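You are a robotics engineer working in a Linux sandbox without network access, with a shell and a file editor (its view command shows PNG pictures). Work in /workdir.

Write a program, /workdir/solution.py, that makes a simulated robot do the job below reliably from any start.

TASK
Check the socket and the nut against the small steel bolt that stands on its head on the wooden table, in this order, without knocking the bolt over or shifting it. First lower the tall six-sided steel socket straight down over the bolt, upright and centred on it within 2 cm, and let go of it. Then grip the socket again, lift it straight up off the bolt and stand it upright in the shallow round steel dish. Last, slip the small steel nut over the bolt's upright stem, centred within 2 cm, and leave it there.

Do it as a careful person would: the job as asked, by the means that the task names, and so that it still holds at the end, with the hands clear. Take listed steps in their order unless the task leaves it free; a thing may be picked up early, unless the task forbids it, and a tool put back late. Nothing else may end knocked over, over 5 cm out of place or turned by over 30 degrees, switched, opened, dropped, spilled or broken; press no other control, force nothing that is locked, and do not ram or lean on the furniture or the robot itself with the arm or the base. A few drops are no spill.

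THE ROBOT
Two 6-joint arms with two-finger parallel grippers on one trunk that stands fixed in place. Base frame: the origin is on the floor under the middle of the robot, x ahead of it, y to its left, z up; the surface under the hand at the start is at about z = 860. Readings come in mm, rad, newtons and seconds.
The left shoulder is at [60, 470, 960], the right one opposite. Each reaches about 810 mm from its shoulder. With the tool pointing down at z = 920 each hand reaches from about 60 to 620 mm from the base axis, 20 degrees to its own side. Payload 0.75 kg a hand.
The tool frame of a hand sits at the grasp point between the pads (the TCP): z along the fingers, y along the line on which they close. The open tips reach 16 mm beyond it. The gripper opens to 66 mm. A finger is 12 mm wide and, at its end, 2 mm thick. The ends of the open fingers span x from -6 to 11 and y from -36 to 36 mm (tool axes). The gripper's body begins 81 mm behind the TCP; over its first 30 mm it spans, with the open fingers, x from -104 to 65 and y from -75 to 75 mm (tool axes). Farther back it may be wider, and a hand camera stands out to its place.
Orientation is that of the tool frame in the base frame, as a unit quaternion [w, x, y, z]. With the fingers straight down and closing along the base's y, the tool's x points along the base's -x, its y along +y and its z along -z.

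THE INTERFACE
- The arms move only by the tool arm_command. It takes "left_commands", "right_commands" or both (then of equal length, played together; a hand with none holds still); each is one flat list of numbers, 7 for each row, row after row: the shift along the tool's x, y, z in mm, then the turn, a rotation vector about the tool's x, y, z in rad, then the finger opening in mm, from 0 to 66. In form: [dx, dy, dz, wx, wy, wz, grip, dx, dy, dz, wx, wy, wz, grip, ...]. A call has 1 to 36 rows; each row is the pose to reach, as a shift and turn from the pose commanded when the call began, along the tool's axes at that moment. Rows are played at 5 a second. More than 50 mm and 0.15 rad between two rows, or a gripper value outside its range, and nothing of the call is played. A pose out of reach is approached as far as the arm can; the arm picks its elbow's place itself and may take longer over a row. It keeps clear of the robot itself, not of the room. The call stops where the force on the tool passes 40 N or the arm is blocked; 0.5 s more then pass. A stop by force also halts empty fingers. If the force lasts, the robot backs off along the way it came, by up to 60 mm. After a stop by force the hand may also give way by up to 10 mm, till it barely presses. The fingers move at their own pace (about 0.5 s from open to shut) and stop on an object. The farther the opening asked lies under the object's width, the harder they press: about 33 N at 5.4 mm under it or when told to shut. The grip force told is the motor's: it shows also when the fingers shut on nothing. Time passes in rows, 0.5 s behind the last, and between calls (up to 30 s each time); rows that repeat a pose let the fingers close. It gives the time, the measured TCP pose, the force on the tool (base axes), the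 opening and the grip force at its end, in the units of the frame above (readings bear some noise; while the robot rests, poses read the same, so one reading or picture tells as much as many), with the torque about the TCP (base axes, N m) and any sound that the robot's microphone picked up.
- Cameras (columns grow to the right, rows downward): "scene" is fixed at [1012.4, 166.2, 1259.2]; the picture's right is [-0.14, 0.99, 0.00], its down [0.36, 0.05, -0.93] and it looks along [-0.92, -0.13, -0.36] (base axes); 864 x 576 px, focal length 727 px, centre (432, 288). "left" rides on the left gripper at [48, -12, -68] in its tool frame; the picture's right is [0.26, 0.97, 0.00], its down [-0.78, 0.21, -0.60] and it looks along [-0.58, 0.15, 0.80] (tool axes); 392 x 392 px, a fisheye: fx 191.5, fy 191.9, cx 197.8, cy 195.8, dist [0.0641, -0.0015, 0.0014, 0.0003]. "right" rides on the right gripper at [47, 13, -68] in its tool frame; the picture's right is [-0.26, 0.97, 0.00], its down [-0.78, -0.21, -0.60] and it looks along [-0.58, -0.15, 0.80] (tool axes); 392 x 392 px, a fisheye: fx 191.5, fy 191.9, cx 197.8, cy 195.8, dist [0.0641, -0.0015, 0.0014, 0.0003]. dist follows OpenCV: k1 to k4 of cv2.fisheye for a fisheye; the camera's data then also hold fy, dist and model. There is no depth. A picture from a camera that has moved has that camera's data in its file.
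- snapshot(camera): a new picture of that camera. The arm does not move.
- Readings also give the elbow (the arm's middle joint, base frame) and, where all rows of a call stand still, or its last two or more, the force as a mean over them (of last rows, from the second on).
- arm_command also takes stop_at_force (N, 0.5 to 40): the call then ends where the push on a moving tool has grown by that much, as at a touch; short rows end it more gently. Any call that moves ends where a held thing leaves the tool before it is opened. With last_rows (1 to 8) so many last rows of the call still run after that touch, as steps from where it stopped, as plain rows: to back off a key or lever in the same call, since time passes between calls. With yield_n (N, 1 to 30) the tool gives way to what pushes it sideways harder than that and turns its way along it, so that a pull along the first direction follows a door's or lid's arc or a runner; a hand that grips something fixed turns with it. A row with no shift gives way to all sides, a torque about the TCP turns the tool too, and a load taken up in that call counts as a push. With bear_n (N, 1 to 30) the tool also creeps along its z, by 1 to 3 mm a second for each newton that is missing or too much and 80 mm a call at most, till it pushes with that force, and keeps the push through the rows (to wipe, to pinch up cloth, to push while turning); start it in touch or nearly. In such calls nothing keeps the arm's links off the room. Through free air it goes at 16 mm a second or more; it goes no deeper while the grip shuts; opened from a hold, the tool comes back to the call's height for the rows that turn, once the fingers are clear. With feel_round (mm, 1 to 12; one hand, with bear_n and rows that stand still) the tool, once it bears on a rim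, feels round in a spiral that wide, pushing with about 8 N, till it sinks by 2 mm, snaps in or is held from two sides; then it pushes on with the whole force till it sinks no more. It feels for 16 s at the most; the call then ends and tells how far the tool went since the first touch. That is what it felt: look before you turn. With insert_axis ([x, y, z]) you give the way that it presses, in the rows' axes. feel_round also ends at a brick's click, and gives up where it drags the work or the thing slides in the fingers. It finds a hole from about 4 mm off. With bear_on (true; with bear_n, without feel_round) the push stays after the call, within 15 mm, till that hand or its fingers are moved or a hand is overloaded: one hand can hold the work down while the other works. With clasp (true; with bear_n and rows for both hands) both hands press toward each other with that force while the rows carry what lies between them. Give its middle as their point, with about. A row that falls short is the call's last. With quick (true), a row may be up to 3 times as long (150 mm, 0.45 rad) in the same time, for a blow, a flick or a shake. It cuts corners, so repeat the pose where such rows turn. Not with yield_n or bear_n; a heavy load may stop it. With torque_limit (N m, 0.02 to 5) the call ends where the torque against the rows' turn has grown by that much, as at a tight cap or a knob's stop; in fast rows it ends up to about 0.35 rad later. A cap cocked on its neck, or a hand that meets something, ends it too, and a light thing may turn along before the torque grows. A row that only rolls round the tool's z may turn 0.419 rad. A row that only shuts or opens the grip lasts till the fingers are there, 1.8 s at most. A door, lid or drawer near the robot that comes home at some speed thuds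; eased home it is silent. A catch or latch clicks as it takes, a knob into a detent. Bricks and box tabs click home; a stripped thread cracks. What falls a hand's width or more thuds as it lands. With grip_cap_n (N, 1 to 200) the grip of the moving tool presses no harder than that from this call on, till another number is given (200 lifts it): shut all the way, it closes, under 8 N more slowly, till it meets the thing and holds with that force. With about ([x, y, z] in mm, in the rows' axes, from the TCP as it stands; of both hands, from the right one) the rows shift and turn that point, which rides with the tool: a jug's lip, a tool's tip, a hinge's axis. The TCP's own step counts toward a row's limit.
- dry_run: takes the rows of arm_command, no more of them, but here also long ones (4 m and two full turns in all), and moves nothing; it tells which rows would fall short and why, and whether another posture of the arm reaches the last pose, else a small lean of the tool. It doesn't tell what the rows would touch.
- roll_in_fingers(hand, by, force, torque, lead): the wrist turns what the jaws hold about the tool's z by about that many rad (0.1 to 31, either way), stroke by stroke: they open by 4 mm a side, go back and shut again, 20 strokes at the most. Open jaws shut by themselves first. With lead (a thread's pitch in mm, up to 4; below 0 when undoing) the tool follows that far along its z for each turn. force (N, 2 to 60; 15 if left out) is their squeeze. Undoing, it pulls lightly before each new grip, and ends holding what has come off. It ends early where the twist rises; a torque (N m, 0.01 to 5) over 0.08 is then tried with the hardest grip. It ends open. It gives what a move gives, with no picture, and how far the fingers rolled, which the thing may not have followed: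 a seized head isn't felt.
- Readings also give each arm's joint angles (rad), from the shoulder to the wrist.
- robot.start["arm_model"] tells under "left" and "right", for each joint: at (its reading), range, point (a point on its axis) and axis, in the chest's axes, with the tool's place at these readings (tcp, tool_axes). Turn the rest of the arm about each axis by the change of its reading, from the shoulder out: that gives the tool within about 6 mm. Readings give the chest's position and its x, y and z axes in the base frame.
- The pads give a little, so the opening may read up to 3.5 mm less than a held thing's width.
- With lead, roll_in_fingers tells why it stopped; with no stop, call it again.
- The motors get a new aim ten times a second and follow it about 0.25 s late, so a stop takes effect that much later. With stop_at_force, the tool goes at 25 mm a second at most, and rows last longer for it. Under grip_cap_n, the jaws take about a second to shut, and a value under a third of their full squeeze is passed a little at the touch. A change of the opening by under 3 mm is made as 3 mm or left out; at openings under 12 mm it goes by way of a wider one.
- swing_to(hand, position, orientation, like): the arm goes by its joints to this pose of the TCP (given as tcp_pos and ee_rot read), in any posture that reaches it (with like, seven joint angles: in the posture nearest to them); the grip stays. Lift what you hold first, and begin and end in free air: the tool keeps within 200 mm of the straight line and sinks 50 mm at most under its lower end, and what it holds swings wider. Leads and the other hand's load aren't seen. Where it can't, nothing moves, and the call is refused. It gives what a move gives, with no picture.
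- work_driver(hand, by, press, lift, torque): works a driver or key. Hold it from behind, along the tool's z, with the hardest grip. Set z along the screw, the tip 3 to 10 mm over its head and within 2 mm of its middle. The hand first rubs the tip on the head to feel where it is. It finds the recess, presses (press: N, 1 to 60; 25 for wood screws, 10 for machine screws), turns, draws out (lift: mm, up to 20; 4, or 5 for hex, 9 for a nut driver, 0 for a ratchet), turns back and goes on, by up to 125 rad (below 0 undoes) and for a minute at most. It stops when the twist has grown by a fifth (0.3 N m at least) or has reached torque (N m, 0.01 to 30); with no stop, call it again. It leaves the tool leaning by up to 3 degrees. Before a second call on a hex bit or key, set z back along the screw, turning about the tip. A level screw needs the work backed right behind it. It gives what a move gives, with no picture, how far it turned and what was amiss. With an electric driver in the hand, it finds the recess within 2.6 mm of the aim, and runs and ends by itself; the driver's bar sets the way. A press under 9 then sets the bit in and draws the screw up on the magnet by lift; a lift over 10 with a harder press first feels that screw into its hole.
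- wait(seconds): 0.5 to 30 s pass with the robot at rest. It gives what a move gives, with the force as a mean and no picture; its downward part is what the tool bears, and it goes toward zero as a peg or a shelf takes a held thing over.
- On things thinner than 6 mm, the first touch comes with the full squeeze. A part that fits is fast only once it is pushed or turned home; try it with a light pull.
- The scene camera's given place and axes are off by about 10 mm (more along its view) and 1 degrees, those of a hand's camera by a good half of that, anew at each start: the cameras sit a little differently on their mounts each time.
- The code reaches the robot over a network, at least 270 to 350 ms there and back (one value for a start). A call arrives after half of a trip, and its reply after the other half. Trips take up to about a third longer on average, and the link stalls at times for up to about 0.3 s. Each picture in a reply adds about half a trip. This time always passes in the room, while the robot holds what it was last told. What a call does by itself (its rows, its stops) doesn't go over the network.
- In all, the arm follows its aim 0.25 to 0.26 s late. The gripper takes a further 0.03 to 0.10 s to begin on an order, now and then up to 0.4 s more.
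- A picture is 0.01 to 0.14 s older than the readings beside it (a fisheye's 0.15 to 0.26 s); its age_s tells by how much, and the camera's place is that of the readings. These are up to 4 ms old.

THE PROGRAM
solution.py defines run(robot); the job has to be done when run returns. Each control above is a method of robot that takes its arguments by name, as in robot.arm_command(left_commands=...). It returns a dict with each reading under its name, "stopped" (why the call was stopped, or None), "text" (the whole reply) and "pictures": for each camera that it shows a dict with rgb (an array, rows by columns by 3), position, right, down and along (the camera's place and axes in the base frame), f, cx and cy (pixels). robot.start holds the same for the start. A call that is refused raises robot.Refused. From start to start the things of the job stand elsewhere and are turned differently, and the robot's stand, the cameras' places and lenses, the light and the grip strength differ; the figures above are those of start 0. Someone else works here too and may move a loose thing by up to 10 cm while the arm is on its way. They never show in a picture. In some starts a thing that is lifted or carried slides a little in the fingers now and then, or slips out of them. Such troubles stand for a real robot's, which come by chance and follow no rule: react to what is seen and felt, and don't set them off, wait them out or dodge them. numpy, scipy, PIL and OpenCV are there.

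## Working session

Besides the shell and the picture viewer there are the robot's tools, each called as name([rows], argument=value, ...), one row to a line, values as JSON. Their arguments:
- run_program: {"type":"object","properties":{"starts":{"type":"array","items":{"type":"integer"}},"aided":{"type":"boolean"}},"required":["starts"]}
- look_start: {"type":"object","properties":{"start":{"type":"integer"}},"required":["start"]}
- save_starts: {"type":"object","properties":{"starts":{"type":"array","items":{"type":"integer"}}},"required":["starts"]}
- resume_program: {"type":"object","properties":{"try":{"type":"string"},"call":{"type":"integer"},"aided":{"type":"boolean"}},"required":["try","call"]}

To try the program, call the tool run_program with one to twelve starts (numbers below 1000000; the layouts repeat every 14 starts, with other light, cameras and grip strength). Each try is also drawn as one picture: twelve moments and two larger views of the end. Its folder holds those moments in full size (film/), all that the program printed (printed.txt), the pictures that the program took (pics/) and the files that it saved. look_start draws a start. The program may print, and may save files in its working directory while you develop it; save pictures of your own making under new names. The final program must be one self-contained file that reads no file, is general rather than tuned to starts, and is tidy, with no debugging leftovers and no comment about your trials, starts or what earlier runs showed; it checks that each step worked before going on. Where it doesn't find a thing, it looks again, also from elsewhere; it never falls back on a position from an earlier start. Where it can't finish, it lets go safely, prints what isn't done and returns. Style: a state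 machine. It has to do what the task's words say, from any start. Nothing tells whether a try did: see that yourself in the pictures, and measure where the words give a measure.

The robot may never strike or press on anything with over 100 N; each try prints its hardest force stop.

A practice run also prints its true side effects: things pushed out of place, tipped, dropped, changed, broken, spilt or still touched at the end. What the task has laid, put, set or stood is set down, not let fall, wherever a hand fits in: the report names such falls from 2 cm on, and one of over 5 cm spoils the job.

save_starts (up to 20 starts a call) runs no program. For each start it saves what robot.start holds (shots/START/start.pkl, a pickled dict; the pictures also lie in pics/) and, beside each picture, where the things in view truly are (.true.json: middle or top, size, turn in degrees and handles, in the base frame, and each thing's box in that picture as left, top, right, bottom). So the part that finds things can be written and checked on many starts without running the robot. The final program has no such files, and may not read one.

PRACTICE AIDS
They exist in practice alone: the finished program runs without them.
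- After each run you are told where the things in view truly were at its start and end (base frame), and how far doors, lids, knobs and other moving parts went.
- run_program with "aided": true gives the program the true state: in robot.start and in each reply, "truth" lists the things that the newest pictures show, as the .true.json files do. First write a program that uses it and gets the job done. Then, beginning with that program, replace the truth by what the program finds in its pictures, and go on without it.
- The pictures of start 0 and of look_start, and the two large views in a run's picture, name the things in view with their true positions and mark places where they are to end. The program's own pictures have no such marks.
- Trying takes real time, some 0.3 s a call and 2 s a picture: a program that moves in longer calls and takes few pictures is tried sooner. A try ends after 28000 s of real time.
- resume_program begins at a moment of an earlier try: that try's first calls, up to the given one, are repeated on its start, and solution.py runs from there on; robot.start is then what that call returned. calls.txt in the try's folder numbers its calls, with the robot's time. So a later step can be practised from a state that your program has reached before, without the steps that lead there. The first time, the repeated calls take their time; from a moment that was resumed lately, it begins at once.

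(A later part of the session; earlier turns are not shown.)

```bash
cd /workdir && cat src/a_geom.py src/a_gfit.py src/b_survey.py
```

```text
import cv2
import numpy as np
from scipy.optimize import least_squares
from scipy.spatial.transform import Rotation

TABLE_Z = 860.0
UP = np.array([0.0, 0.0, 1.0])
JOINTS = [0, 1, 3, 4, 5, 6]          # the six real ones among the seven joint readings


# ---------------------------------------------------------------- geometry

def turn(vector):
    return Rotation.from_rotvec(vector).as_matrix()


def turn_vector(matrix):
    return Rotation.from_matrix(matrix).as_rotvec()


def unit(v):
    return v / np.linalg.norm(v, axis=-1, keepdims=True)


def wrap(angle, period=2 * np.pi):
    return (angle + period / 2) % period - period / 2


class Pose:
    """A frame: its origin p and the matrix R whose columns are its axes."""

    def __init__(self, p, R):
        self.p, self.R = np.array(p, float), np.array(R, float)

    @staticmethod
    def from_axes(p, axes):
        return Pose(p, Rotation.from_matrix(np.array(axes, float).T).as_matrix())

    def __mul__(self, other):
        return Pose(self.p + self.R @ other.p, self.R @ other.R)

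    def __sub__(self, other):
        """Shift and turn, along the outer axes, that take `other` to this pose."""
        return np.r_[self.p - other.p, turn_vector(self.R @ other.R.T)]

    def __add__(self, step):
        step = np.asarray(step, float)
        return Pose(self.p + step[:3], turn(step[3:]) @ self.R if len(step) > 3 else self.R)

    def inverse(self):
        return Pose(-self.R.T @ self.p, self.R.T)

    def outer(self, points):
        return points @ self.R.T + self.p

    def inner(self, points):
        return (points - self.p) @ self.R


class Kinematics:
    """The chain of one arm, as the robot describes it."""

    def __init__(self, start, hand):
        model = start["arm_model"][hand]
        chest = Pose.from_axes(np.round(start["chest position"]), start["chest axes"])
        self.at = np.array(model["at"])[JOINTS]
        self.limits = np.array(model["range"])[JOINTS]
        self.points = chest.outer(np.array(model["point"])[JOINTS])
        self.axes = unit(np.array(model["axis"])[JOINTS] @ chest.R.T)
        self.tool = chest * Pose.from_axes(model["tcp"], model["tool_axes"])
        self.shoulder = self.points[1]

    def chain(self, q):
        """The tool's pose and the joints' axes and points at the angles q."""
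        link, axes, points = Pose(np.zeros(3), np.eye(3)), [], []
        for axis, point, R in zip(self.axes, self.points, turn(self.axes * (q - self.at)[:, None])):
            axes.append(link.R @ axis)
            points.append(link.outer(point))
            link = link * Pose(point - R @ point, R)
        return link * self.tool, np.array(axes), np.array(points)

    def pose(self, q):
        return self.chain(q)[0]

    def jacobian(self, q, point=np.zeros(3)):
        """How a point of the tool shifts and turns with each joint."""
        tool, axes, points = self.chain(q)
        return np.vstack([np.cross(axes, tool.outer(point) - points).T, axes.T])

    def solve(self, goal, q, forward=None):
        """Joint angles near q that bring the tool to the goal; None where it is out of reach."""
        forward, q = forward or self.pose, np.array(q, float)
        for _ in range(60):
            miss = goal - forward(q)
            if np.abs(miss[:3]).max() < 0.01 and np.abs(miss[3:]).max() < 2e-5:
                return q
            step = np.linalg.lstsq(self.jacobian(q), miss, rcond=None)[0]
            q = np.clip(q + step * min(1.0, 0.3 / np.abs(step).max()), *self.limits.T)
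        return None

    def fuse(self, tool, q, turn_noise):
        """The joint angles that agree best with their coarse readings q and the read tool pose."""
        weight = np.r_[[10.0] * 3, [1 / turn_noise] * 3]
        A = np.vstack([self.jacobian(q) * weight[:, None], np.eye(6) / 0.0008])
        return q + np.linalg.lstsq(A, np.r_[(tool - self.pose(q)) * weight, np.zeros(6)], rcond=None)[0]


class Lens:
    """The fisheye of a hand camera."""

    def __init__(self, picture):
        self.f = np.array([picture["f"], picture["fy"]])
        self.centre = np.array([picture["cx"], picture["cy"]]) - 0.5
        self.k = np.array(picture["dist"])
        rows, columns = np.shape(picture["rgb"])[:2]
        self.pixels = np.dstack(np.meshgrid(np.arange(columns), np.arange(rows))).astype(float)
        self.all_rays = self.rays(self.pixels).astype(np.float32)

    def stretch(self, angle):
        a = angle * angle
        return 1 + a * (self.k[0] + a * (self.k[1] + a * (self.k[2] + a * self.k[3])))

    def project(self, points):
        r = np.hypot(points[..., 0], points[..., 1]) + 1e-9
        angle = np.arctan2(r, points[..., 2])
        return points[..., :2] * (angle * self.stretch(angle) / r)[..., None] * self.f + self.centre

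    def rays(self, pixels):
        m = (pixels - self.centre) / self.f
        r = np.linalg.norm(m, axis=-1, keepdims=True) + 1e-9
        angle = r
        for _ in range(10):
            angle = r / self.stretch(angle)
        return np.concatenate([m * np.sin(angle) / r, np.cos(angle)], -1)


def blur(image, sigma):
    return cv2.GaussianBlur(image, (0, 0), sigma)


def sample(image, pixels, how=cv2.INTER_LINEAR):
    """The image at these places (an array of rows by columns by 2)."""
    return cv2.remap(image, pixels.astype(np.float32), None, how)


def picture_pose(picture):
    return Pose.from_axes(picture["position"], [picture["right"], picture["down"], picture["along"]])


# ---------------------------------------------------------------- fitting outlines to pictures

def pieces(corners, count, margin=0.12):
    """Cuts the line through the corners into `count` short pieces a side: an array of pairs of ends."""
    corners = np.asarray(corners, float)
    cuts = np.linspace(margin, 1 - margin, count + 1)[:, None]
    points = corners[..., :-1, None, :] * (1 - cuts) + corners[..., 1:, None, :] * cuts
    return np.stack([points[..., :-1, :], points[..., 1:, :]], -2).reshape(*corners.shape[:-2], -1, 2, corners.shape[-1])


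def normals(ends):
    """Across each piece, toward its left as one follows it in the picture."""
    along = unit(ends[..., 1, :] - ends[..., 0, :] + 1e-9)
    return np.stack([along[..., 1], -along[..., 0]], -1)


def slopes(image, ends, offsets):
    """How steeply each colour rises across each piece, at these offsets from it in pixels."""
    share = np.linspace(0.07, 0.93, 7)[:, None]
    line = ends[:, None, 0] * (1 - share) + ends[:, None, 1] * share
    across = np.concatenate([offsets - 0.5, offsets + 0.5])
    where = line[:, None] + normals(ends)[:, None, None] * across[:, None, None]
    values = sample(image, where.reshape(len(ends), -1, 2), cv2.INTER_CUBIC)
    values = values.reshape(len(ends), 2, len(offsets), len(share), -1).mean(3)
    return values[:, 1] - values[:, 0]


def find_edges(image, ends, rising, reach):
    """The offset and the steepness of the nearest strong edge at each piece.
    Where `rising` is set, only edges that grow brighter along the normal count."""
    offsets = np.arange(-reach - 0.5, reach + 0.51, 0.25)
    slope = slopes(image, ends, offsets)
    steep = np.where(np.reshape(rising, (-1, 1)), np.maximum(slope.mean(2), 0), np.sqrt((slope ** 2).mean(2)))
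    before, here, after = steep[:, :-4], steep[:, 2:-2], steep[:, 4:]
    peaks = (here >= steep[:, 1:-3]) & (here > steep[:, 3:-1]) & (2 * here > before + after)
    best = (peaks * here * np.exp(-0.5 * (offsets[2:-2] / reach) ** 2)).argmax(1)
    before, here, after, found = [a[np.arange(len(ends)), best] for a in (before, here, after, peaks)]
    fine = 0.25 * (after - before) / np.maximum(2 * here - before - after, 1e-6)
    return offsets[2:-2][best] + np.clip(fine, -0.25, 0.25), here * found


def fit_outline(outline, guess, spread, reaches):
    """Adjusts the parameters of outline(x) until it lies on edges in the pictures.
    outline gives a list of (image, ends of pieces in pixels, rising, which pieces are in sight).
    Returns the parameters, their standard errors and the share of pieces that met an edge."""
    x, spread = np.array(guess, float), np.array(spread, float)

    def middles(values):
        return np.concatenate([ends.mean(1) for _, ends, _, _ in outline(values)])
    for reach in reaches:
        parts = outline(x)
        offset, steep = np.concatenate([find_edges(*part[:3], reach) for part in parts], 1)
        ends, in_sight = [np.concatenate([part[i] for part in parts]) for i in (1, 3)]
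        length = np.linalg.norm(ends[:, 1] - ends[:, 0], axis=1)
        noise = np.hypot(0.15, 2.5 / (steep * np.sqrt(length) + 1e-3))
        weight = in_sight / noise
        J = np.column_stack([((middles(x + step) - ends.mean(1)) * normals(ends)).sum(1) * 100
                             for step in np.diag(spread / 100)])
        prior, step, trust = (guess - x) / spread, np.zeros(len(x)), weight / np.hypot(1, offset / reach)
        for _ in range(8):
            A = J * trust[:, None]
            H = A.T @ A + np.eye(len(x))
            step = np.linalg.solve(H, A.T @ (offset * trust) + prior)
            misfit = offset - J @ step
            trust = weight / np.hypot(1, misfit / np.maximum(1.5 * noise, reach / 6))
        x += step * spread
    met = in_sight & (abs(misfit) < 0.7) & (steep > 1.5)
    return x, np.sqrt(np.diag(np.linalg.inv(H))) * spread, met.sum() / max(in_sight.sum(), 1)


def edge_score(image, ends, rising):
    """How well each of many outlines (outlines by pieces by 2 by 2, in pixels) lies on edges, piece by piece."""
    middle, across = ends.mean(2), normals(ends)
    slope = np.concatenate([sample(image, m + a * 0.7) - sample(image, m - a * 0.7)
                            for m, a in zip(*[np.array_split(v, len(ends) // 30000 + 1) for v in (middle, across)])]) / 1.4
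    return np.where(rising, slope.mean(2), np.sqrt((slope ** 2).mean(2)))


def lattice(*axes):
    return np.stack(np.meshgrid(*axes, indexing="ij"), -1).reshape(-1, len(axes))


# ---------------------------------------------------------------- where the hand truly is

# The outline of a fingertip as the hand camera sees it, in the tool's axes, y counted from the pad.
FINGER = np.array([[18.4, 17.0, -25.0], [9.9, -0.1, 16.0], [0.2, -0.6, 15.0], [-13.6, 3.1, -25.0]])


class View:
    """A picture of a hand camera, with the camera's pose over the table."""

    def __init__(self, picture, lens, q, gap, pose):
        self.lens, self.q, self.gap, self.pose = lens, q, gap, pose
        rgb = np.asarray(picture["rgb"], np.float32)
        self.image = blur(rgb, 0.6)
        self.colour, self.grey = np.log(rgb + 8), np.log(rgb.mean(2) + 8)
        self.free = (lens.all_rays[..., 2] > 0.5).astype(np.uint8)      # where the room is in sight
        self.wood, self.located = self.free, False

    def project(self, points):
        return self.lens.project(self.pose.inner(points))

    def cast(self, rays, z=TABLE_Z):
        """Where rays of the camera meet the level z."""
        rays = rays @ self.pose.R.T
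        return self.pose.p + rays * ((z - self.pose.p[2]) / np.minimum(rays[..., 2:], -1e-3))

    def height(self):
        return self.pose.p[2] - TABLE_Z

    def shows(self, pixels):
        """Which of these places lie inside the picture and clear of the fingers."""
        return sample(self.free, pixels.reshape(1, -1, 2), cv2.INTER_NEAREST).reshape(pixels.shape[:-1]) > 0

    def cover(self, mask, points, margin):
        """Clears in the mask what the hull of these points hides."""
        if (self.pose.inner(points)[:, 2] > 0).all():
            hull = cv2.convexHull(self.project(points).round().astype(np.int32))
            cv2.fillConvexPoly(mask, hull, 0)
            cv2.polylines(mask, [hull], True, 0, 2 * margin + 1)

    def hide_fingers(self, mount):
        front, tip, heel, back = FINGER + [0, self.gap / 2, 0]
        corners = [[45, front[1] + 70, -40], front + [10, 8, -10], front, tip, heel, back, back + [-50, -2, -45]]
        line = pieces(corners, 6, 0.0).reshape(-1, 3)
        for side in (1, -1):
            outline = self.lens.project(mount.inner(line * [1, side, 1]))
            beyond = self.lens.centre + [[side * 400, 400], [side * 400, 0]]
            outline = np.vstack([outline, beyond]).round().astype(np.int32)
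            cv2.fillPoly(self.free, [outline], 0)
            cv2.polylines(self.free, [outline], True, 0, 5)

    def find_wood(self):
        """Marks the pixels that show the bare table: those of its prevailing colour."""
        colour = blur(self.colour, 1.0)
        traits = [colour.mean(2), colour[..., 0] - colour[..., 2],
                  colour[..., 1] - (colour[..., 0] + colour[..., 2]) / 2]
        slope = self.lens.all_rays @ self.pose.R[2]
        usable = (self.free > 0) & (slope < -0.3)
        warm = usable & (traits[1] > 0.15) & (traits[0] > np.log(45))
        if warm.sum() < 500:
            self.wood = np.zeros_like(self.free)
            return
        light, warmth, green = [t - np.median(t[warm]) for t in traits]
        wood = usable & (abs(warmth) < 0.18) & (abs(green) < 0.06) & (light > -0.6) & (light < 0.5)
        wood = cv2.morphologyEx(wood.astype(np.uint8), cv2.MORPH_CLOSE, np.ones((5, 5), np.uint8))
        self.wood = cv2.erode(wood, np.ones((7, 7), np.uint8))


def grain(image, mask, sigma):
    """The fine pattern of an image inside a mask, without its shading and with even contrast."""
    def mean(values, s):
        return blur(values * mask, s) / (blur(mask, s) + 1e-3)
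    mask = mask.astype(np.float32)
    image = image - (image * mask).sum() / (mask.sum() + 1e-6)
    pattern = mean(image, sigma) - mean(image, 3 * sigma)
    return pattern / np.sqrt(mean(pattern * pattern, 6 * sigma) + 1e-5) * mask


class Tie:
    """Spots of the table's grain that two views share."""

    PATCH = 20

    def __init__(self, a, b, sigma):
        self.a, self.b = a, b = (a, b) if a.height() > b.height() else (b, a)
        where = b.project(a.cast(a.lens.all_rays))
        mask = a.wood & sample(b.wood, where, cv2.INTER_NEAREST)
        first = grain(a.grey, mask, sigma)
        second = grain(sample(b.grey, where, cv2.INTER_CUBIC), mask, sigma)
        mask = cv2.erode(mask, np.ones((5, 5), np.uint8)).astype(np.float32)
        n = self.PATCH
        rows, columns = mask.shape[0] // n, mask.shape[1] // n

        def total(values):
            return (values * mask)[:rows * n, :columns * n].reshape(rows, n, columns, n).sum((1, 3)).ravel()
        g, h = np.gradient(first)[::-1], np.gradient(second)[::-1]
        area = total(1.0)
        likeness = total(first * second) / np.sqrt(total(first ** 2) * total(second ** 2) + 1e-6)
        H = np.array([[total(g[i] * h[j] + g[j] * h[i]) / 2 for j in (0, 1)] for i in (0, 1)]).transpose(2, 0, 1)
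        pull = np.array([total((g[i] + h[i]) / 2 * (first - second)) for i in (0, 1)]).T
        noise = total((first - second) ** 2) / (area + 1) + 0.02
        middle = np.array([total(a.lens.pixels[..., i]) for i in (0, 1)]).T / (area[:, None] + 1e-6)
        self.overlap = int((area > n * n / 2).sum())
        keep = (area > n * n / 2) & (likeness > 0.4)
        strength, directions = np.linalg.eigh(H[keep])
        strength = np.maximum(strength, 1e-3)
        shift = np.clip(np.einsum("nij,ni->nj", directions, pull[keep]) / strength, -3 * sigma, 3 * sigma)
        spread = np.sqrt(noise[keep, None] * 10 * sigma ** 2 / strength + 0.05 ** 2)
        middle = middle[keep]
        self.ray_a = a.lens.rays(middle)
        self.ray_b = unit(b.pose.inner(a.cast(a.lens.rays(middle + np.einsum("nij,nj->ni", directions, shift)))))
        per_ray = np.stack([a.lens.project(self.ray_a + 1e-4 * e) - a.lens.project(self.ray_a - 1e-4 * e)
                            for e in np.eye(3)], -1) / 2e-4
        self.weight = (directions / spread[:, None, :]).transpose(0, 2, 1) @ per_ray

    def equations(self):
        """The spots' misfits, weighted against outliers, and their change with both poses."""
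        spots = self.b.cast(self.ray_b)
        from_a, from_b = spots - self.a.pose.p, spots - self.b.pose.p
        G = self.weight @ self.a.pose.R.T / np.linalg.norm(from_a, axis=1)[:, None, None]
        misfit = np.einsum("nij,nj->ni", G, from_a)
        G = G - misfit[:, :, None] * (from_a / (from_a ** 2).sum(1, keepdims=True))[:, None]
        onto = G.copy()
        onto[:, :, 2] -= np.einsum("nij,nj->ni", G, from_b) / from_b[:, 2:]
        J = np.concatenate([-G, np.cross(G, from_a[:, None]), onto, -np.cross(onto, from_b[:, None])], -1)
        size = (misfit ** 2).sum(1)
        trust = 1 / np.sqrt(1 + size / max(4.0, 2 * np.median(size)))
        return (misfit * trust[:, None]).ravel(), (J * trust[:, None, None]).reshape(-1, 12)


class Survey:
    """Locates one hand's camera over the table from the wood's grain, picture by picture,
    and learns from that how the arm's true pose differs from its readings."""

    # joint offsets (6), give of the joints under their load (3), shift and turn of the camera's mount (6)
    SPREAD = np.r_[[0.025] * 6, [0.006] * 3, [5.0] * 3, [0.008] * 3]
    SCATTER = np.r_[[0.4] * 3, [0.0015] * 3]

    def __init__(self, kinematics, picture):
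        self.kin, self.lens = kinematics, Lens(picture)
        self.given_mount = kinematics.tool.inverse() * picture_pose(picture)
        self.errors, self.expected = np.zeros(len(self.SPREAD)), np.zeros(len(self.SPREAD))
        self.spread = self.SPREAD.copy()
        self.views, self.ties = [], []
        self.seen_mount = None          # the camera's pose in the tool's axes, as the fingertips show it

    def mount(self):
        return self.given_mount + self.errors[9:]

    def loads(self, q):
        """How far the hand stands out from each bending joint: a measure of that joint's load."""
        tool, axes, points = self.kin.chain(q)
        loads = np.zeros((6, 3))
        for column, (joint, lever) in enumerate(((1, 500.0), (2, 400.0), (4, 100.0))):
            loads[joint, column] = np.cross(tool.outer(-80 * UP) - points[joint], -UP) @ axes[joint] / lever
        return loads

    def true_angles(self, q):
        return q + self.errors[:6] + self.loads(q) @ self.errors[6:9]

    def modelled(self, q):
        return self.kin.pose(self.true_angles(q)) * self.mount()

    def camera(self, q):
        """The camera's pose at the joint readings q: the model, put right by the latest view."""
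        if not self.views:
            return self.modelled(q)
        latest = self.views[-1]
        return self.modelled(q) + (latest.pose - self.modelled(latest.q))

    def tool(self, q):
        return self.camera(q) * (self.seen_mount or self.mount()).inverse()

    def find_fingers(self, view):
        """Works out how the camera sits on the hand from the outline of the open fingers."""
        corners = FINGER + [0, view.gap / 2, 0]
        wire = np.concatenate([pieces(corners[:2], 6, 0.05), pieces(corners[1:3], 2, 0.2),
                               pieces(corners[2:], 5, 0.05)])
        wire = np.concatenate([wire[:, ::-1], wire * [1, -1, 1]])
        shifts = lattice(*[np.arange(-18.0, 19.0, 2.0)] * 3)
        ends = self.lens.project(self.given_mount.inner(wire - shifts[:, None, None]))
        score = np.clip(edge_score(blur(view.colour, 2.0), ends, True), -0.05, 0.08).mean(1)

        def outline(x):
            return [(view.image, self.lens.project((self.given_mount + x).inner(wire)), True, np.ones(len(wire), bool))]
        x, _, met = fit_outline(outline, np.r_[shifts[score.argmax()], 0, 0, 0], [6.0] * 3 + [0.006] * 3, (5, 4, 3, 2, 2))
        if met > 0.85:
            self.seen_mount = self.given_mount + x
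            self.expected[9:], self.spread[9:] = x, [0.7] * 3 + [0.003] * 3

    def adjust(self, ties, rounds):
        """Least squares over all camera poses and the arm's errors."""
        n = 6 * len(self.views)
        slots = {id(view): np.arange(6) + 6 * i for i, view in enumerate(self.views)}
        own = np.arange(len(self.errors)) + n
        for _ in range(rounds):
            H, g = np.zeros((own[-1] + 1,) * 2), np.zeros(own[-1] + 1)

            def add(misfit, J, slot):
                H[np.ix_(slot, slot)] += J.T @ J
                g[slot] += J.T @ misfit
            add((self.errors - self.expected) / self.spread, np.diag(1 / self.spread), own)
            for view in self.views:
                q = self.true_angles(view.q)
                tool, J = self.kin.pose(q), self.kin.jacobian(q, self.mount().p)
                J = np.hstack([np.eye(6), -J, -J @ self.loads(view.q), -np.kron(np.eye(2), tool.R)])
                add((view.pose - tool * self.mount()) / self.SCATTER, J / self.SCATTER[:, None],
                    np.r_[slots[id(view)], own])
            for tie in ties:
                add(*tie.equations(), np.r_[slots[id(tie.a)], slots[id(tie.b)]])
            step = -np.linalg.solve(H, g)
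            self.errors += step[n:]
            for view in self.views:
                view.pose = view.pose + step[slots[id(view)]]

    def slide_into_place(self, view, other):
        """Shifts a new view to where its grain matches that of an earlier one; gives the match's strength."""
        cell = max(view.height(), other.height()) / 150
        middle = sum(v.cast(unit(np.array([0.0, -0.45, 1.0]))) for v in (view, other)) / 2
        steps = (np.arange(256) - 128) * cell
        plane = middle + np.dstack(np.meshgrid(steps, steps) + (np.zeros((256, 256)),))

        def spectra(v):
            where = v.project(plane)
            mask = sample(v.wood, where, cv2.INTER_NEAREST).astype(np.float32)
            pattern = grain(sample(v.grey, where), mask, 1.2)
            whitened = np.gradient(pattern, axis=0)
            return np.fft.rfft2(pattern), np.fft.rfft2(whitened / (whitened.std() + 1e-6) * pattern.std()), np.fft.rfft2(mask)
        fixed, start, reach, best = spectra(other), view.pose, min(int(20 / cell), 40), (0.0, view.pose)
        for lift in np.array([0, -0.02, 0.02, -0.04, 0.04]) * view.height():
            view.pose = start + UP * lift
            plain, fine, area = [np.roll(np.fft.irfft2(f * m.conj()), (reach, reach), (0, 1))[:2 * reach + 1, :2 * reach + 1]
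                                 for f, m in zip(fixed, spectra(view))]
            score = (plain + fine) / 2 / (area + 1000)
            row, column = np.unravel_index(score.argmax(), score.shape)
            if score.max() > best[0]:
                best = score.max(), view.pose + [(column - reach) * cell, (row - reach) * cell, 0]
        view.pose = best[1]
        return best[0]

    def partners(self, view):
        """Up to four earlier views near this one, from different places."""
        def distance(other):
            return np.linalg.norm(other.pose.p - view.pose.p) / min(other.height(), view.height())
        chosen = []
        for other in sorted(self.views, key=distance):
            if all(np.linalg.norm(other.pose.p - c.pose.p) > 0.25 * c.height() for c in chosen):
                chosen.append(other)
        return chosen[:4]

    def add(self, picture, q, gap, bodies=()):
        """Takes in a picture made at rest and locates it; `bodies` are the hulls of things known to be there."""
        q = self.kin.fuse(picture_pose(picture) * self.given_mount.inverse(), q, 1e-4)
        view = View(picture, self.lens, q, gap, self.camera(q))
        if self.seen_mount is None and gap > 45:
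            self.find_fingers(view)
        if self.seen_mount is not None:
            view.hide_fingers(self.seen_mount)
        view.find_wood()
        for body in bodies:
            view.cover(view.wood, body, 4)
        partners = self.partners(view)
        self.views.append(view)
        if not partners:
            return view
        before = self.errors.copy(), [v.pose for v in self.views]
        if self.slide_into_place(view, partners[0]) < 0.15:
            view.pose = before[1][-1]
        for sigma, count in ((2.0, 1), (1.5, 2), (1.1, 4), (1.1, 4)):
            ties = [Tie(view, other, sigma) for other in partners[:count]]
            overlap = sum(tie.overlap for tie in ties)
            ties = [tie for tie in ties if len(tie.ray_a) >= 8]
            self.adjust(self.ties + ties, 2)
        view.ties = ties
        view.located = sum(len(tie.ray_a) for tie in ties) >= max(12, 0.4 * overlap)
        if view.located:
            self.ties += ties
        else:
            self.errors = before[0]
            for v, pose in zip(self.views, before[1]):
                v.pose = pose
        return view
```

```bash
cd /workdir && cat src/c_things.py src/d_arm.py src/rec.py dev.py t_things.py
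```

```text
# ---------------------------------------------------------------- the things of the job

def ring(radius, z, count):
    angles = np.arange(count + 1) * 2 * np.pi / count
    return np.column_stack([radius * np.cos(angles), radius * np.sin(angles), np.full(count + 1, z)])


def hexagon(across_flats, z):
    return ring(across_flats / np.sqrt(3), z, 6)


def circle(radius, z, count):
    return pieces(ring(radius / np.cos(np.pi / count) ** (2 / 3), z, count), 1, 0.0)


def facing(ends, eye):
    """How far the upright side under each piece is turned toward the eye."""
    middle = ends.mean(1)
    return (unit(middle * [1, 1, 0]) * unit(eye - middle)).sum(1)


class Shape:
    """A thing in its own frame: the origin is the middle of its foot and z points up.
    edges(eye) gives the pieces of its outline, which of them border on a dark hole and which are in sight."""

    turns = np.radians(np.arange(0.0, 60.0, 5.0))

    def __init__(self, name, width, height):
        self.name, self.width, self.height = name, width, height

    def body(self):
        return np.vstack([ring(self.width * 0.6, z, 12) for z in (0.0, self.height)])


class Prism(Shape):
    """A six-sided piece of steel with a dark hole in its top."""

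    def __init__(self, name, width, height):
        super().__init__(name, width, height)
        self.hole = 0.45 * width

    def edges(self, eye):
        hole = pieces(hexagon(self.hole, self.height)[::-1], 1, 0.15)
        top, foot = pieces(hexagon(self.width, self.height), 2), pieces(hexagon(self.width, 0.0), 2)
        corners = np.stack([hexagon(self.width, z)[:6] for z in (0.0, self.height)], 1)
        upright = pieces(corners, int(self.height / 20) + 1, 0.2).reshape(-1, 2, 3)
        from_above = unit(eye - UP * self.height)[2] > 0.2
        in_sight = np.r_[[from_above] * 6, from_above | (facing(top, eye) > 0), facing(foot, eye) > 0.25,
                         facing(upright, eye) > 0.05]
        ends = np.concatenate([hole, top, foot, upright])
        return ends, np.arange(len(ends)) < 6, in_sight


class Bolt(Shape):
    """Stands on its chamfered head. Its flat tip and the head's facets make true edges; the shiny stem does not."""

    head, stem, tip = 6.4, 10.0, 7.8
    dims = [16.0, 4.6, 13.0]

    def edges(self, eye):
        head = np.concatenate([pieces(hexagon(width, z), 1, 0.15)
                               for width, z in ((self.dims[2], self.head), (self.dims[0], self.dims[1]), (self.dims[0], 0.0))])
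        middle = head.mean(1)
        ray = eye - middle
        along = np.clip(-(middle * ray)[:, :2].sum(1) / (ray[:, :2] ** 2).sum(1), 0, (self.height - middle[:, 2]) / ray[:, 2])
        past_stem = np.linalg.norm((middle + ray * along[:, None])[:, :2], axis=1) > self.stem / 2 + 1
        turned = facing(head, eye) > np.repeat([-1.0, -0.3, 0.35], 6)
        ends = np.concatenate([circle(self.tip / 2, self.height, 10), head])
        return ends, np.zeros(len(ends), bool), np.r_[[True] * 10, past_stem & turned]


class Dish(Shape):
    turns = [0.0]
    floor = 3.0

    def edges(self, eye):
        ends = circle(self.width / 2, self.height, 36)
        return ends, np.zeros(36, bool), np.ones(36, bool)

    def body(self):
        return np.vstack([ring(self.width / 2 + 2, z, 12) for z in (0.0, self.height)])


SOCKET = Prism("socket", 27.0, 64.0)
NUT = Prism("nut", 19.0, 10.0)
BOLT = Bolt("bolt", 16.0, 31.2)
DISH = Dish("dish", 109.0, 26.0)


def standing(x, y, z, yaw):
    return Pose([x, y, z], turn(UP * yaw))


def outline_in(view, shape, pose):
    ends, rising, in_sight = shape.edges(pose.inner(view.pose.p))
    ends = view.project(pose.outer(ends))
    return view.image, ends, rising, in_sight & view.shows(ends).all(1)


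def best_place(shape, views, near, radius, step):
    """The place and turn, on a grid about `near`, at which the shape's outline meets the most edges."""
    shifts = lattice(*[np.arange(-radius, radius + 0.01, step)] * 2, [0.0])
    turns = shape.turns[::3] if step > 0.5 else shape.turns
    score = np.zeros((len(turns), len(shifts)))
    for view in views:
        for row, yaw in enumerate(turns):
            pose = standing(*near, yaw)
            ends, rising, in_sight = shape.edges(pose.inner(view.pose.p))
            ends = pose.outer(ends[in_sight])
            middle = view.project(ends.mean(1) + shifts[:, None])
            half = np.diff(view.project(ends), axis=1) / 2 * [[-1], [1]]
            strength = edge_score(view.image, middle[:, :, None] + half, rising[in_sight])
            seen = sample(view.free, middle, cv2.INTER_NEAREST)
            score[row] += (np.where(seen, np.sqrt(np.clip(strength, 0, 16)), 1.0) - 1.0).sum(1)
    row, column = np.unravel_index(score.argmax(), score.shape)
    return near + shifts[column], turns[row]


def measure(shape, views, near, radius):
    """The pose of the shape standing within `radius` of `near`, and how much of its outline each view bears out."""
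    if radius > 2:
        near, _ = best_place(shape, views, near, radius, max(0.75, shape.width / 50))
    near, yaw = best_place(shape, views, near, 1.5, 0.25)

    def outline(x):
        return [outline_in(view, shape, standing(x[0], x[1], near[2], x[2])) for view in views]
    x, error, _ = fit_outline(outline, [near[0], near[1], yaw], [1.0, 1.0, 0.05], (1.5, 1.0, 1.0))
    return standing(x[0], x[1], near[2], x[2]), error


# ---------------------------------------------------------------- moving one arm

class Trouble(Exception):
    """A step did not work."""


class Arm:
    """Moves one hand to true poses over the table.

    Friction makes each joint rest up to `play` short of its aim, about a mean `lag`.
    Both are tracked from the readings and put onto the aims beforehand."""

    PLAY = np.array([4.0, 15.0, 6.0, 2.5, 4.0, 4.0]) / 1000
    LAG = np.array([0.0, -6.0, 0.0, 0.0, 0.0, 0.0]) / 1000

    def __init__(self, robot, hand):
        self.robot, self.hand = robot, hand
        self.kin = Kinematics(robot.start, hand)
        self.survey = Survey(self.kin, robot.start["pictures"][hand])
        self.read(robot.start)
        self.aim, self.grip = self.q.copy(), 66.0
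        self.friction = np.column_stack([self.LAG, self.PLAY])
        self.doubt = np.array([np.diag([0.004, play / 4]) ** 2 for play in self.PLAY])

    def read(self, reply):
        w, x, y, z = reply[self.hand + "_ee_rot"]
        tool = Pose(reply[self.hand + "_tcp_pos"], Rotation.from_quat([x, y, z, w]).as_matrix())
        self.q = self.kin.fuse(tool, np.array(reply[self.hand + "_joint angles"])[JOINTS], 0.0008)
        self.gap = reply[self.hand + "_finger_gap"]

    def tool(self):
        return self.survey.tool(self.q)

    def angles_for(self, goal, near=None):
        return self.kin.solve(goal, self.q if near is None else near, self.survey.tool)

    def send(self, aims, **options):
        """Plays rows that take the motors' aims through these joint angles."""
        start = self.kin.pose(self.aim).inverse()
        rows = []
        for aim in aims:
            step = start * self.kin.pose(aim)
            rows += [*step.p, *turn_vector(step.R), self.grip]
        reply = self.robot.arm_command(**{self.hand + "_commands": [float(v) for v in rows]}, **options)
        self.read(reply)
        self.aim = aims[-1]
        if reply["stopped"]:
            self.aim = self.q + self.friction[:, 0]
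            raise Trouble(f"the {self.hand} arm was stopped: {reply['stopped']}")

    def follow(self, path, rest=True):
        """Takes the joints along the path, and learns their friction from where they end."""
        lag, play = self.friction.T
        before, aims = self.q, []
        for last, q in zip([before] + path, path):
            side = np.clip((q - last) / (0.08 * play), -1, 1)
            aims.append(q + lag + side * play)
        push = aims[-1]
        self.send(aims + [push] * 2 + [path[-1] + lag] * rest)
        moved = self.q - before
        self.doubt[:, 0, 0] += (0.0003 ** 2 + (0.03 * np.linalg.norm(moved)) ** 2)
        for j in np.flatnonzero(abs(side) == 1):
            row = np.array([1.0, side[j]])
            surprise = push[j] - self.q[j] - row @ self.friction[j]
            if surprise * side[j] > 0 or abs(moved[j]) > 0.15 * play[j]:
                gain = self.doubt[j] @ row / (row @ self.doubt[j] @ row + 0.0004 ** 2)
                self.friction[j] += gain * surprise
                self.doubt[j] -= np.outer(gain, row @ self.doubt[j])
        self.friction[:, 1] = np.clip(self.friction[:, 1], self.PLAY / 3, self.PLAY * 2)

    def travel(self, goal, pace=30.0):
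        """Goes to the goal in a straight line, `pace` mm a row, easing in and out."""
        start = self.tool()
        way = goal - start
        count = int(1.5 * max(np.linalg.norm(way[:3]) / pace, np.linalg.norm(way[3:]) / 0.1)) + 1
        path, q = [], self.q
        for share in np.arange(1, count + 1) / count:
            q = self.angles_for(start + way * share * share * (3 - 2 * share), q)
            if q is None:
                raise Trouble(f"the {self.hand} hand cannot reach {goal.p.round()}")
            path.append(q)
        for first in range(0, count, 32):
            self.follow(path[first:first + 32])

    def nudge(self, shift, joints=(0, 1, 4), rest=False):
        """Shifts the tool a little by just three joints, while friction holds the others."""
        J = self.kin.jacobian(self.survey.true_angles(self.q))[:3, joints]
        q = self.q.copy()
        q[list(joints)] += np.linalg.solve(J, shift)
        self.follow([q], rest)

    def snapshot(self):
        return self.robot.snapshot(camera=self.hand)["pictures"][self.hand]


def pointing(azimuth, lean):
    """The tool's axes with the fingers down, leaning by `lean` toward the azimuth, and closing across it."""
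    return turn(UP * azimuth) @ turn([0.0, np.pi - lean, 0.0])


class Recorder:
    def __init__(s, robot):
        s.r, s.start, s.Refused, s.tag = robot, robot.start, robot.Refused, None
        s.log = [dict(name='start', args={}, rep=robot.start, tag=None)]
        s.known = {}; s.see(robot.start)
    def see(s, rep):
        for t in rep.get('truth', []): s.known[t['name']] = t
    def __getattr__(s, name):
        def call(**kw):
            rep = getattr(s.r, name)(**kw); s.log.append(dict(name=name, args=kw, rep=rep, tag=s.tag)); s.see(rep); return rep
        return call
    def save(s):
        import pickle
        pickle.dump(s.log, open('log.pkl', 'wb'))
np.set_printoptions(precision=2, suppress=True, linewidth=200)
import pickle,glob,time,sys,os
import numpy as np,cv2
from plot import grid,panel
for f in sorted(glob.glob('/workdir/src/[a-d]_*.py')): exec(compile(open(f).read(),f,'exec'))
def load(d):
    log=pickle.load(open(d+'/log.pkl','rb')); last=log[0]['rep']; out=[]
    for i,L in enumerate(log):
        r=L['rep']
        if 'left_tcp_pos' in r: last=r
        for c,p in r['pictures'].items():
            if c!='scene': out.append(dict(i=i,h=c,pic=p,q=np.array(last[c+'_joint angles'])[JOINTS],gap=last[c+'_finger_gap'],tag=L['tag'],truth={t['name']:t for t in r.get('truth',[])},read=last))
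    return log[0]['rep'],out
np.set_printoptions(precision=2,suppress=True,linewidth=170)
from dev import *
from t_dims import draw
NAME={'deep plug socket':SOCKET,'nut':NUT,'bolt':BOLT,'parts dish':DISH}
def survey(d,h,redo=False):
    f='/tmp/S_%s_%s.pkl'%(os.path.basename(d),h)
    if os.path.exists(f) and not redo and os.path.getmtime(f)>os.path.getmtime('src/b_survey.py'): return pickle.load(open(f,'rb'))
    st,P=load(d); S=Survey(Kinematics(st,h),st['pictures'][h]); T={}
    for p in P:
        T={**T,**p['truth']}
        if p['h']==h: v=S.add(p['pic'],p['q'],p['gap']); v.tag=p['tag']; v.truth=T; v.i=p['i']
    pickle.dump(S,open(f,'wb')); return S
RUNS=[('runs/006_start%d'%n,h) for n in(0,2,7) for h in('left','right')]+[('runs/010_start%d'%n,'left') for n in(1,3,4)]+[('runs/010_start1','right')]
if __name__=='__main__':
  ims=[]
  for name,tag in (('nut','n'),('deep plug socket','s'),('bolt','b'),('parts dish','d')):
    for d,h in RUNS:
        S=survey(d,h); V=[v for v in S.views if v.tag==tag]; sh=NAME[name]
        if not V: continue
        t=V[0].truth[name]; t0=time.time(); P,err=measure(sh,V,np.r_[t['centre'][:2],860],24)
        yaw=np.degrees(np.arctan2(P.R[1,0],P.R[0,0]))
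        print(name[:6],d[5:],h[0],'loc',sum(v.located for v in S.views),len(S.views),'xy-truth',P.p[:2]-t['centre'][:2],'yaw %.1f'%wrap(yaw-t['yaw'],60),'sd',err,'%.1fs'%(time.time()-t0),'per view',*[measure(sh,[v],P.p,2)[0].p[:2]-P.p[:2] for v in V])
        ims+=draw([outline_in(V[-1],sh,P)])
  grid(ims,7,'pics/a.png')
```

View /workdir/pics/a.png

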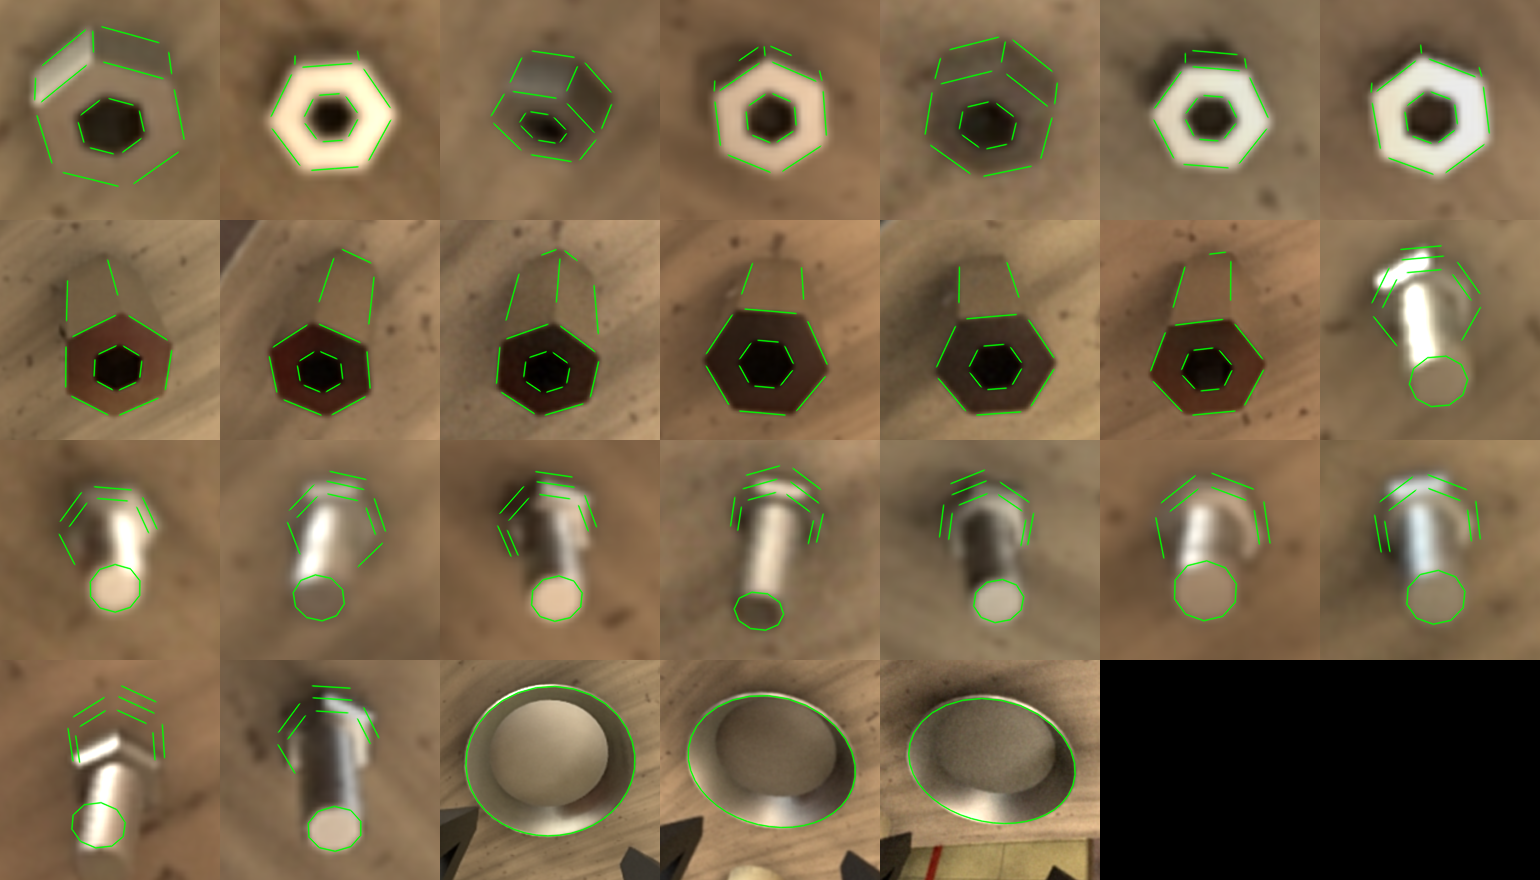

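```bash
cd /workdir && cat t_dims.py plot.py exp10.py exp11.py
```

```text
from dev import *
def ring(c,r,z,n,yaw=0):
    a=yaw+np.arange(n+1)*2*np.pi/n
    return np.column_stack([c[0]+r*np.cos(a),c[1]+r*np.sin(a),np.full(n+1,z)])
def chords(p): return np.stack([p[:-1],p[1:]],1)
def facing(e,c,eye): 
    m=e.mean(1)[:,:2]; return (unit(m-c[:2])*unit(eye[:2]-m)).sum(1)*np.linalg.norm(eye[:2]-m,axis=1)/np.linalg.norm(eye-e.mean(1),axis=1)
def hexo(x,v):
    X,Y,yaw,w,hole,z,zh=x
    o=pieces(ring(x,w/3**.5,z,6,yaw),2); i=pieces(ring(x,hole/3**.5,zh,6,yaw)[::-1],1,0.15); b=pieces(ring(x,w/3**.5,860,6,yaw),2)
    e=v.project(np.concatenate([o,i,b])); return v.image,e,np.r_[[False]*12,[True]*6,[False]*12],np.r_[np.ones(18,bool),facing(b,x,v.pose.p)>0.2]&(abs(e-196).max((1,2))<170)
def bolto(x,v):
    X,Y,yaw,w,d,zt,zh=x; eye=v.pose.p
    t=chords(ring(x,d/2/np.cos(np.pi/12)**(2/3),zt,12)); o=pieces(ring(x,w/3**.5,zh,6,yaw),2); b=pieces(ring(x,w/3**.5,860,6,yaw),2)
    m=o.mean(1); u=eye-m; s=np.clip(((x[:2]-m[:,:2])*u[:,:2]).sum(1)/(u[:,:2]**2).sum(1),0,(zt-zh)/u[:,2]); vis=np.linalg.norm(m[:,:2]+u[:,:2]*s[:,None]-x[:2],axis=1)>d/2+1.5
    e=v.project(np.concatenate([t,o,b])); return v.image,e,np.zeros(36,bool),np.r_[np.ones(12,bool),vis,facing(b,x,eye)>0.2]&(abs(e-196).max((1,2))<170)
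def draw(parts):
    out=[]
    for im,e,_,ok in parts:
        c=e.mean((0,1)); r=max(20,abs(e-c).max()*1.3); k=110/r; A=np.array([[k,0,110-k*c[0]],[0,k,110-k*c[1]]])
        o=cv2.warpAffine(im[...,::-1].copy(),A,(220,220),flags=cv2.INTER_CUBIC); o=np.clip(o*130/np.median(o[...,2]),0,255).astype(np.uint8)
        for p in e[ok]: cv2.line(o,*[tuple(np.round((A@np.r_[q,1])*16).astype(int)) for q in p],(0,255,0),1,cv2.LINE_AA,4)
        out.append(o)
    return out
if __name__=='__main__':
  ims=[]
  for name,tag,f,x0,sp in (('nut','n',hexo,[19,8.55,870,870],[1,1,1,1]),('deep plug socket','s',hexo,[27,12.15,924,924],[1,1,2,2]),('bolt','b',bolto,[13.5,8,891.2,866],[1,1,1,1])):
    for fn in ['006_start0_left','006_start0_right','006_start2_left','006_start2_right','006_start7_left','006_start7_right']:
        S=pickle.load(open('/tmp/S_%s.pkl'%fn,'rb')); V=[v for v in S.views if v.tag==tag]
        if not V: continue
        for v in V: v.image=blur(np.exp(v.colour)-8,0.6)
        t=V[0].truth[name]; g=np.r_[t['centre'][:2],np.radians(t['yaw']),x0]
        C=lattice(np.arange(-30,31,1.),np.arange(-30,31,1.)); sc=0
        for v in V:
            _,e,r,ok=f(g,v); d=v.project(np.c_[g[:2]+C,np.full(len(C),g[5])])-v.project(np.r_[g[:2],g[5]])
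            sc=sc+np.sqrt(np.clip(edge_score(blur(v.image,0.8),e[ok]+d[:,None,None],r[ok]),0,20)).mean(1)
        g[:2]+=C[sc.argmax()]
        x,sd,met=fit_outline(lambda x:[f(x,v) for v in V],g,[2,2,0.1]+sp,[3,2,1.5,1.5])
        print(name[:6],fn[9:],'xy-truth',x[:2]-t['centre'][:2],'yaw %.1f'%(np.degrees(x[2])-t['yaw']),x[3:],'sd',sd,'met %.2f'%met,'per view',*[fit_outline(lambda y:[f(np.r_[y,x[2:]],v)],x[:2],[2,2],[1.5,1.5])[0]-x[:2] for v in V])
        ims+=draw([f(x,V[-2])])
  grid(ims,5,'pics/a.png')
import numpy as np, cv2
COL=[(200,0,0),(0,130,0),(0,0,220),(160,0,160),(0,150,150),(150,150,0),(0,0,0),(120,120,120)]
def panel(series,w=750,h=300,title='',dots=True,lines=True):
    im=np.full((h,w,3),255,np.uint8)
    xs=np.concatenate([np.ravel(s[0]) for s in series]); ys=np.concatenate([np.ravel(s[1]) for s in series])
    x0,x1,y0,y1=np.nanmin(xs),np.nanmax(xs),np.nanmin(ys),np.nanmax(ys)
    if y1-y0<1e-9:y1=y0+1
    X=lambda x:(50+(np.asarray(x)-x0)/(x1-x0)*(w-60)); Y=lambda y:(h-22-(np.asarray(y)-y0)/(y1-y0)*(h-42))
    def ticks(a,b):
        st=10**np.floor(np.log10((b-a)/4)); st*= 1 if (b-a)/st<10 else 2 if (b-a)/st<20 else 5
        return np.arange(np.ceil(a/st)*st,b,st)
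    for t in ticks(x0,x1):
        cv2.line(im,(int(X(t)),15),(int(X(t)),h-20),(228,228,228)); cv2.putText(im,f'{t:.4g}',(int(X(t))-10,h-6),0,.35,(0,0,0))
    for t in ticks(y0,y1):
        cv2.line(im,(50,int(Y(t))),(w,int(Y(t))),(228,228,228)); cv2.putText(im,f'{round(t,9):.4g}',(2,int(Y(t))+3),0,.35,(0,0,0))
    for k,s in enumerate(series):
        ok=np.isfinite(s[1])
        P=np.column_stack([X(s[0]),Y(s[1])])[ok].round().astype(np.int32)
        if lines: cv2.polylines(im,[P],False,COL[k%8],1,cv2.LINE_AA)
        if dots:
            for p in P: cv2.circle(im,tuple(map(int,p)),2 if not lines else 1,COL[k%8],-1)
    cv2.putText(im,title,(55,12),0,.45,(0,0,0)); return im
def grid(ims,n,path=None):
    ims=list(ims)
    while len(ims)%n: ims.append(np.zeros_like(ims[0]))
    g=np.vstack([np.hstack(ims[i:i+n]) for i in range(0,len(ims),n)])
    if path: cv2.imwrite(path,g)
    return g
def run(robot):
    robot=Recorder(robot)
    try: go(robot)
    finally: robot.save()
def go(robot):
    A={h:Arm(robot,h) for h in('left','right')}
    C=lambda n:np.array(robot.known[n]['centre'],float)
    def az(a,p): d=p-a.kin.shoulder; return np.arctan2(d[1],d[0])
    def place(a,p,lean=0.1,da=0,cam=False):
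        for l in np.arange(lean,1.0,0.04):
            R=pointing(az(a,p)+da,l); P=Pose(p-(R@a.survey.given_mount.p if cam else 0),R)
            q=a.angles_for(P)
            if q is not None and a.angles_for(P+np.r_[unit((p-a.kin.shoulder))*12]) is not None: return P
    def park(a): a.travel(Pose([200,330*np.sign(a.kin.shoulder[1]),1130],pointing(-0.8*np.sign(a.kin.shoulder[1]),0.2)))
    def snap(a,tag): robot.tag=tag; a.snapshot(); robot.tag=None
    def test(a,P):
        a.travel(P); d=unit((P.p-a.kin.shoulder)*[1,1,0]); B=np.array([d,np.cross(UP,d),UP])
        e=lambda g:(B@(a.tool().p-g)).round(1)
        print('TEST',a.hand,'r',np.linalg.norm((P.p-a.kin.shoulder)[:2]).round(),'arrive',e(P.p),a.friction.T*1000)
        s='full  '
        for k in range(3): a.follow([a.angles_for(P)]); s+=str(e(P.p))
        print(s); g=P.p.copy()
        for name,dz,n in(('hold',0,3),('down',-1.5,10),('up',2,5),('down',-1,8)):
            s=name+' '
            for k in range(n):
                g=g+UP*dz; a.nudge(g-a.tool().p); s+=str(e(g))
            print(s)
        print(a.friction.T*1000)
    park(A['right']); a=A['left']
    for p,l in(((300,200,1090),0.1),((300,110,1070),0.15),((310,0,1070),0.2),((400,30,1070),0.4),((430,140,1070),0.4)):
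        a.travel(place(a,np.array(p,float),l,0.5)); snap(a,'survey')
    b=C('bolt'); s=C('deep plug socket')
    a.travel(place(a,np.r_[s[:2],1030])); a.travel(place(a,np.r_[s[:2],975])); snap(a,'s')
    a.travel(place(a,np.r_[b[:2],1000])); snap(a,'b')
    a.travel(place(a,np.r_[b[:2],955])); snap(a,'b')
    test(a,place(a,np.r_[b[:2],985]))
    a.travel(a.tool()+UP*80); park(a); a=A['right']; n=C('nut')
    for p,l in(((300,-170,1090),0.1),((310,-80,1070),0.15),((360,0,1070),0.3)):
        a.travel(place(a,np.array(p,float),l,-0.5)); snap(a,'survey')
    a.travel(place(a,np.r_[n[:2],1030]))
    a.travel(place(a,np.r_[n[:2],985])); snap(a,'n')
    a.travel(place(a,np.r_[b[:2],990]))
    if np.linalg.norm((b-a.kin.shoulder)[:2])<700:
        d=unit((b-a.kin.shoulder)*[1,1,0]); l=np.cross(UP,d)
        for o in(d*15+l*30,d*15-l*30,d*0):
            a.travel(place(a,np.r_[b[:2],955]+o)); snap(a,'b')
        test(a,place(a,np.r_[b[:2],975]))
def run(robot):
    robot=Recorder(robot)
    try: go(robot)
    finally: robot.save()
def go(robot):
    a=Arm(robot,'left'); rng=np.random.default_rng(0)
    p=np.array([380,20,960.]); d=p-a.kin.shoulder
    a.travel(Pose(p,pointing(np.arctan2(d[1],d[0]),0.45))); robot.wait(seconds=25); a.read(robot.wait(seconds=25)); q0=a.aim.copy()
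    S=np.array([1.5,4,3,0.8,1.5,1])/1000
    robot.tag='A'
    for k in range(22): a.send([q0+rng.uniform(-1,1,6)*S]*5)
    robot.tag='B'
    for k in range(22):
        q=q0+rng.uniform(-1,1,6)*S
        a.send([q+np.array([1,0,0,0,0,0])*3e-5*(-1)**i for i in range(8)]+[q]*5)
    for k in range(22):
        q=q0+rng.uniform(-1,1,6)*S; P=a.kin.pose(q); x,y,z,w=Rotation.from_matrix(P.R).as_quat()
        robot.tag=None
        r=robot.swing_to(hand='left',position=P.p.tolist(),orientation=[w,x,y,z],like=np.insert(q,2,0).tolist())
        if k==0: print(r['text'][:300])
        robot.tag='C'; robot.wait(seconds=0.8)
```

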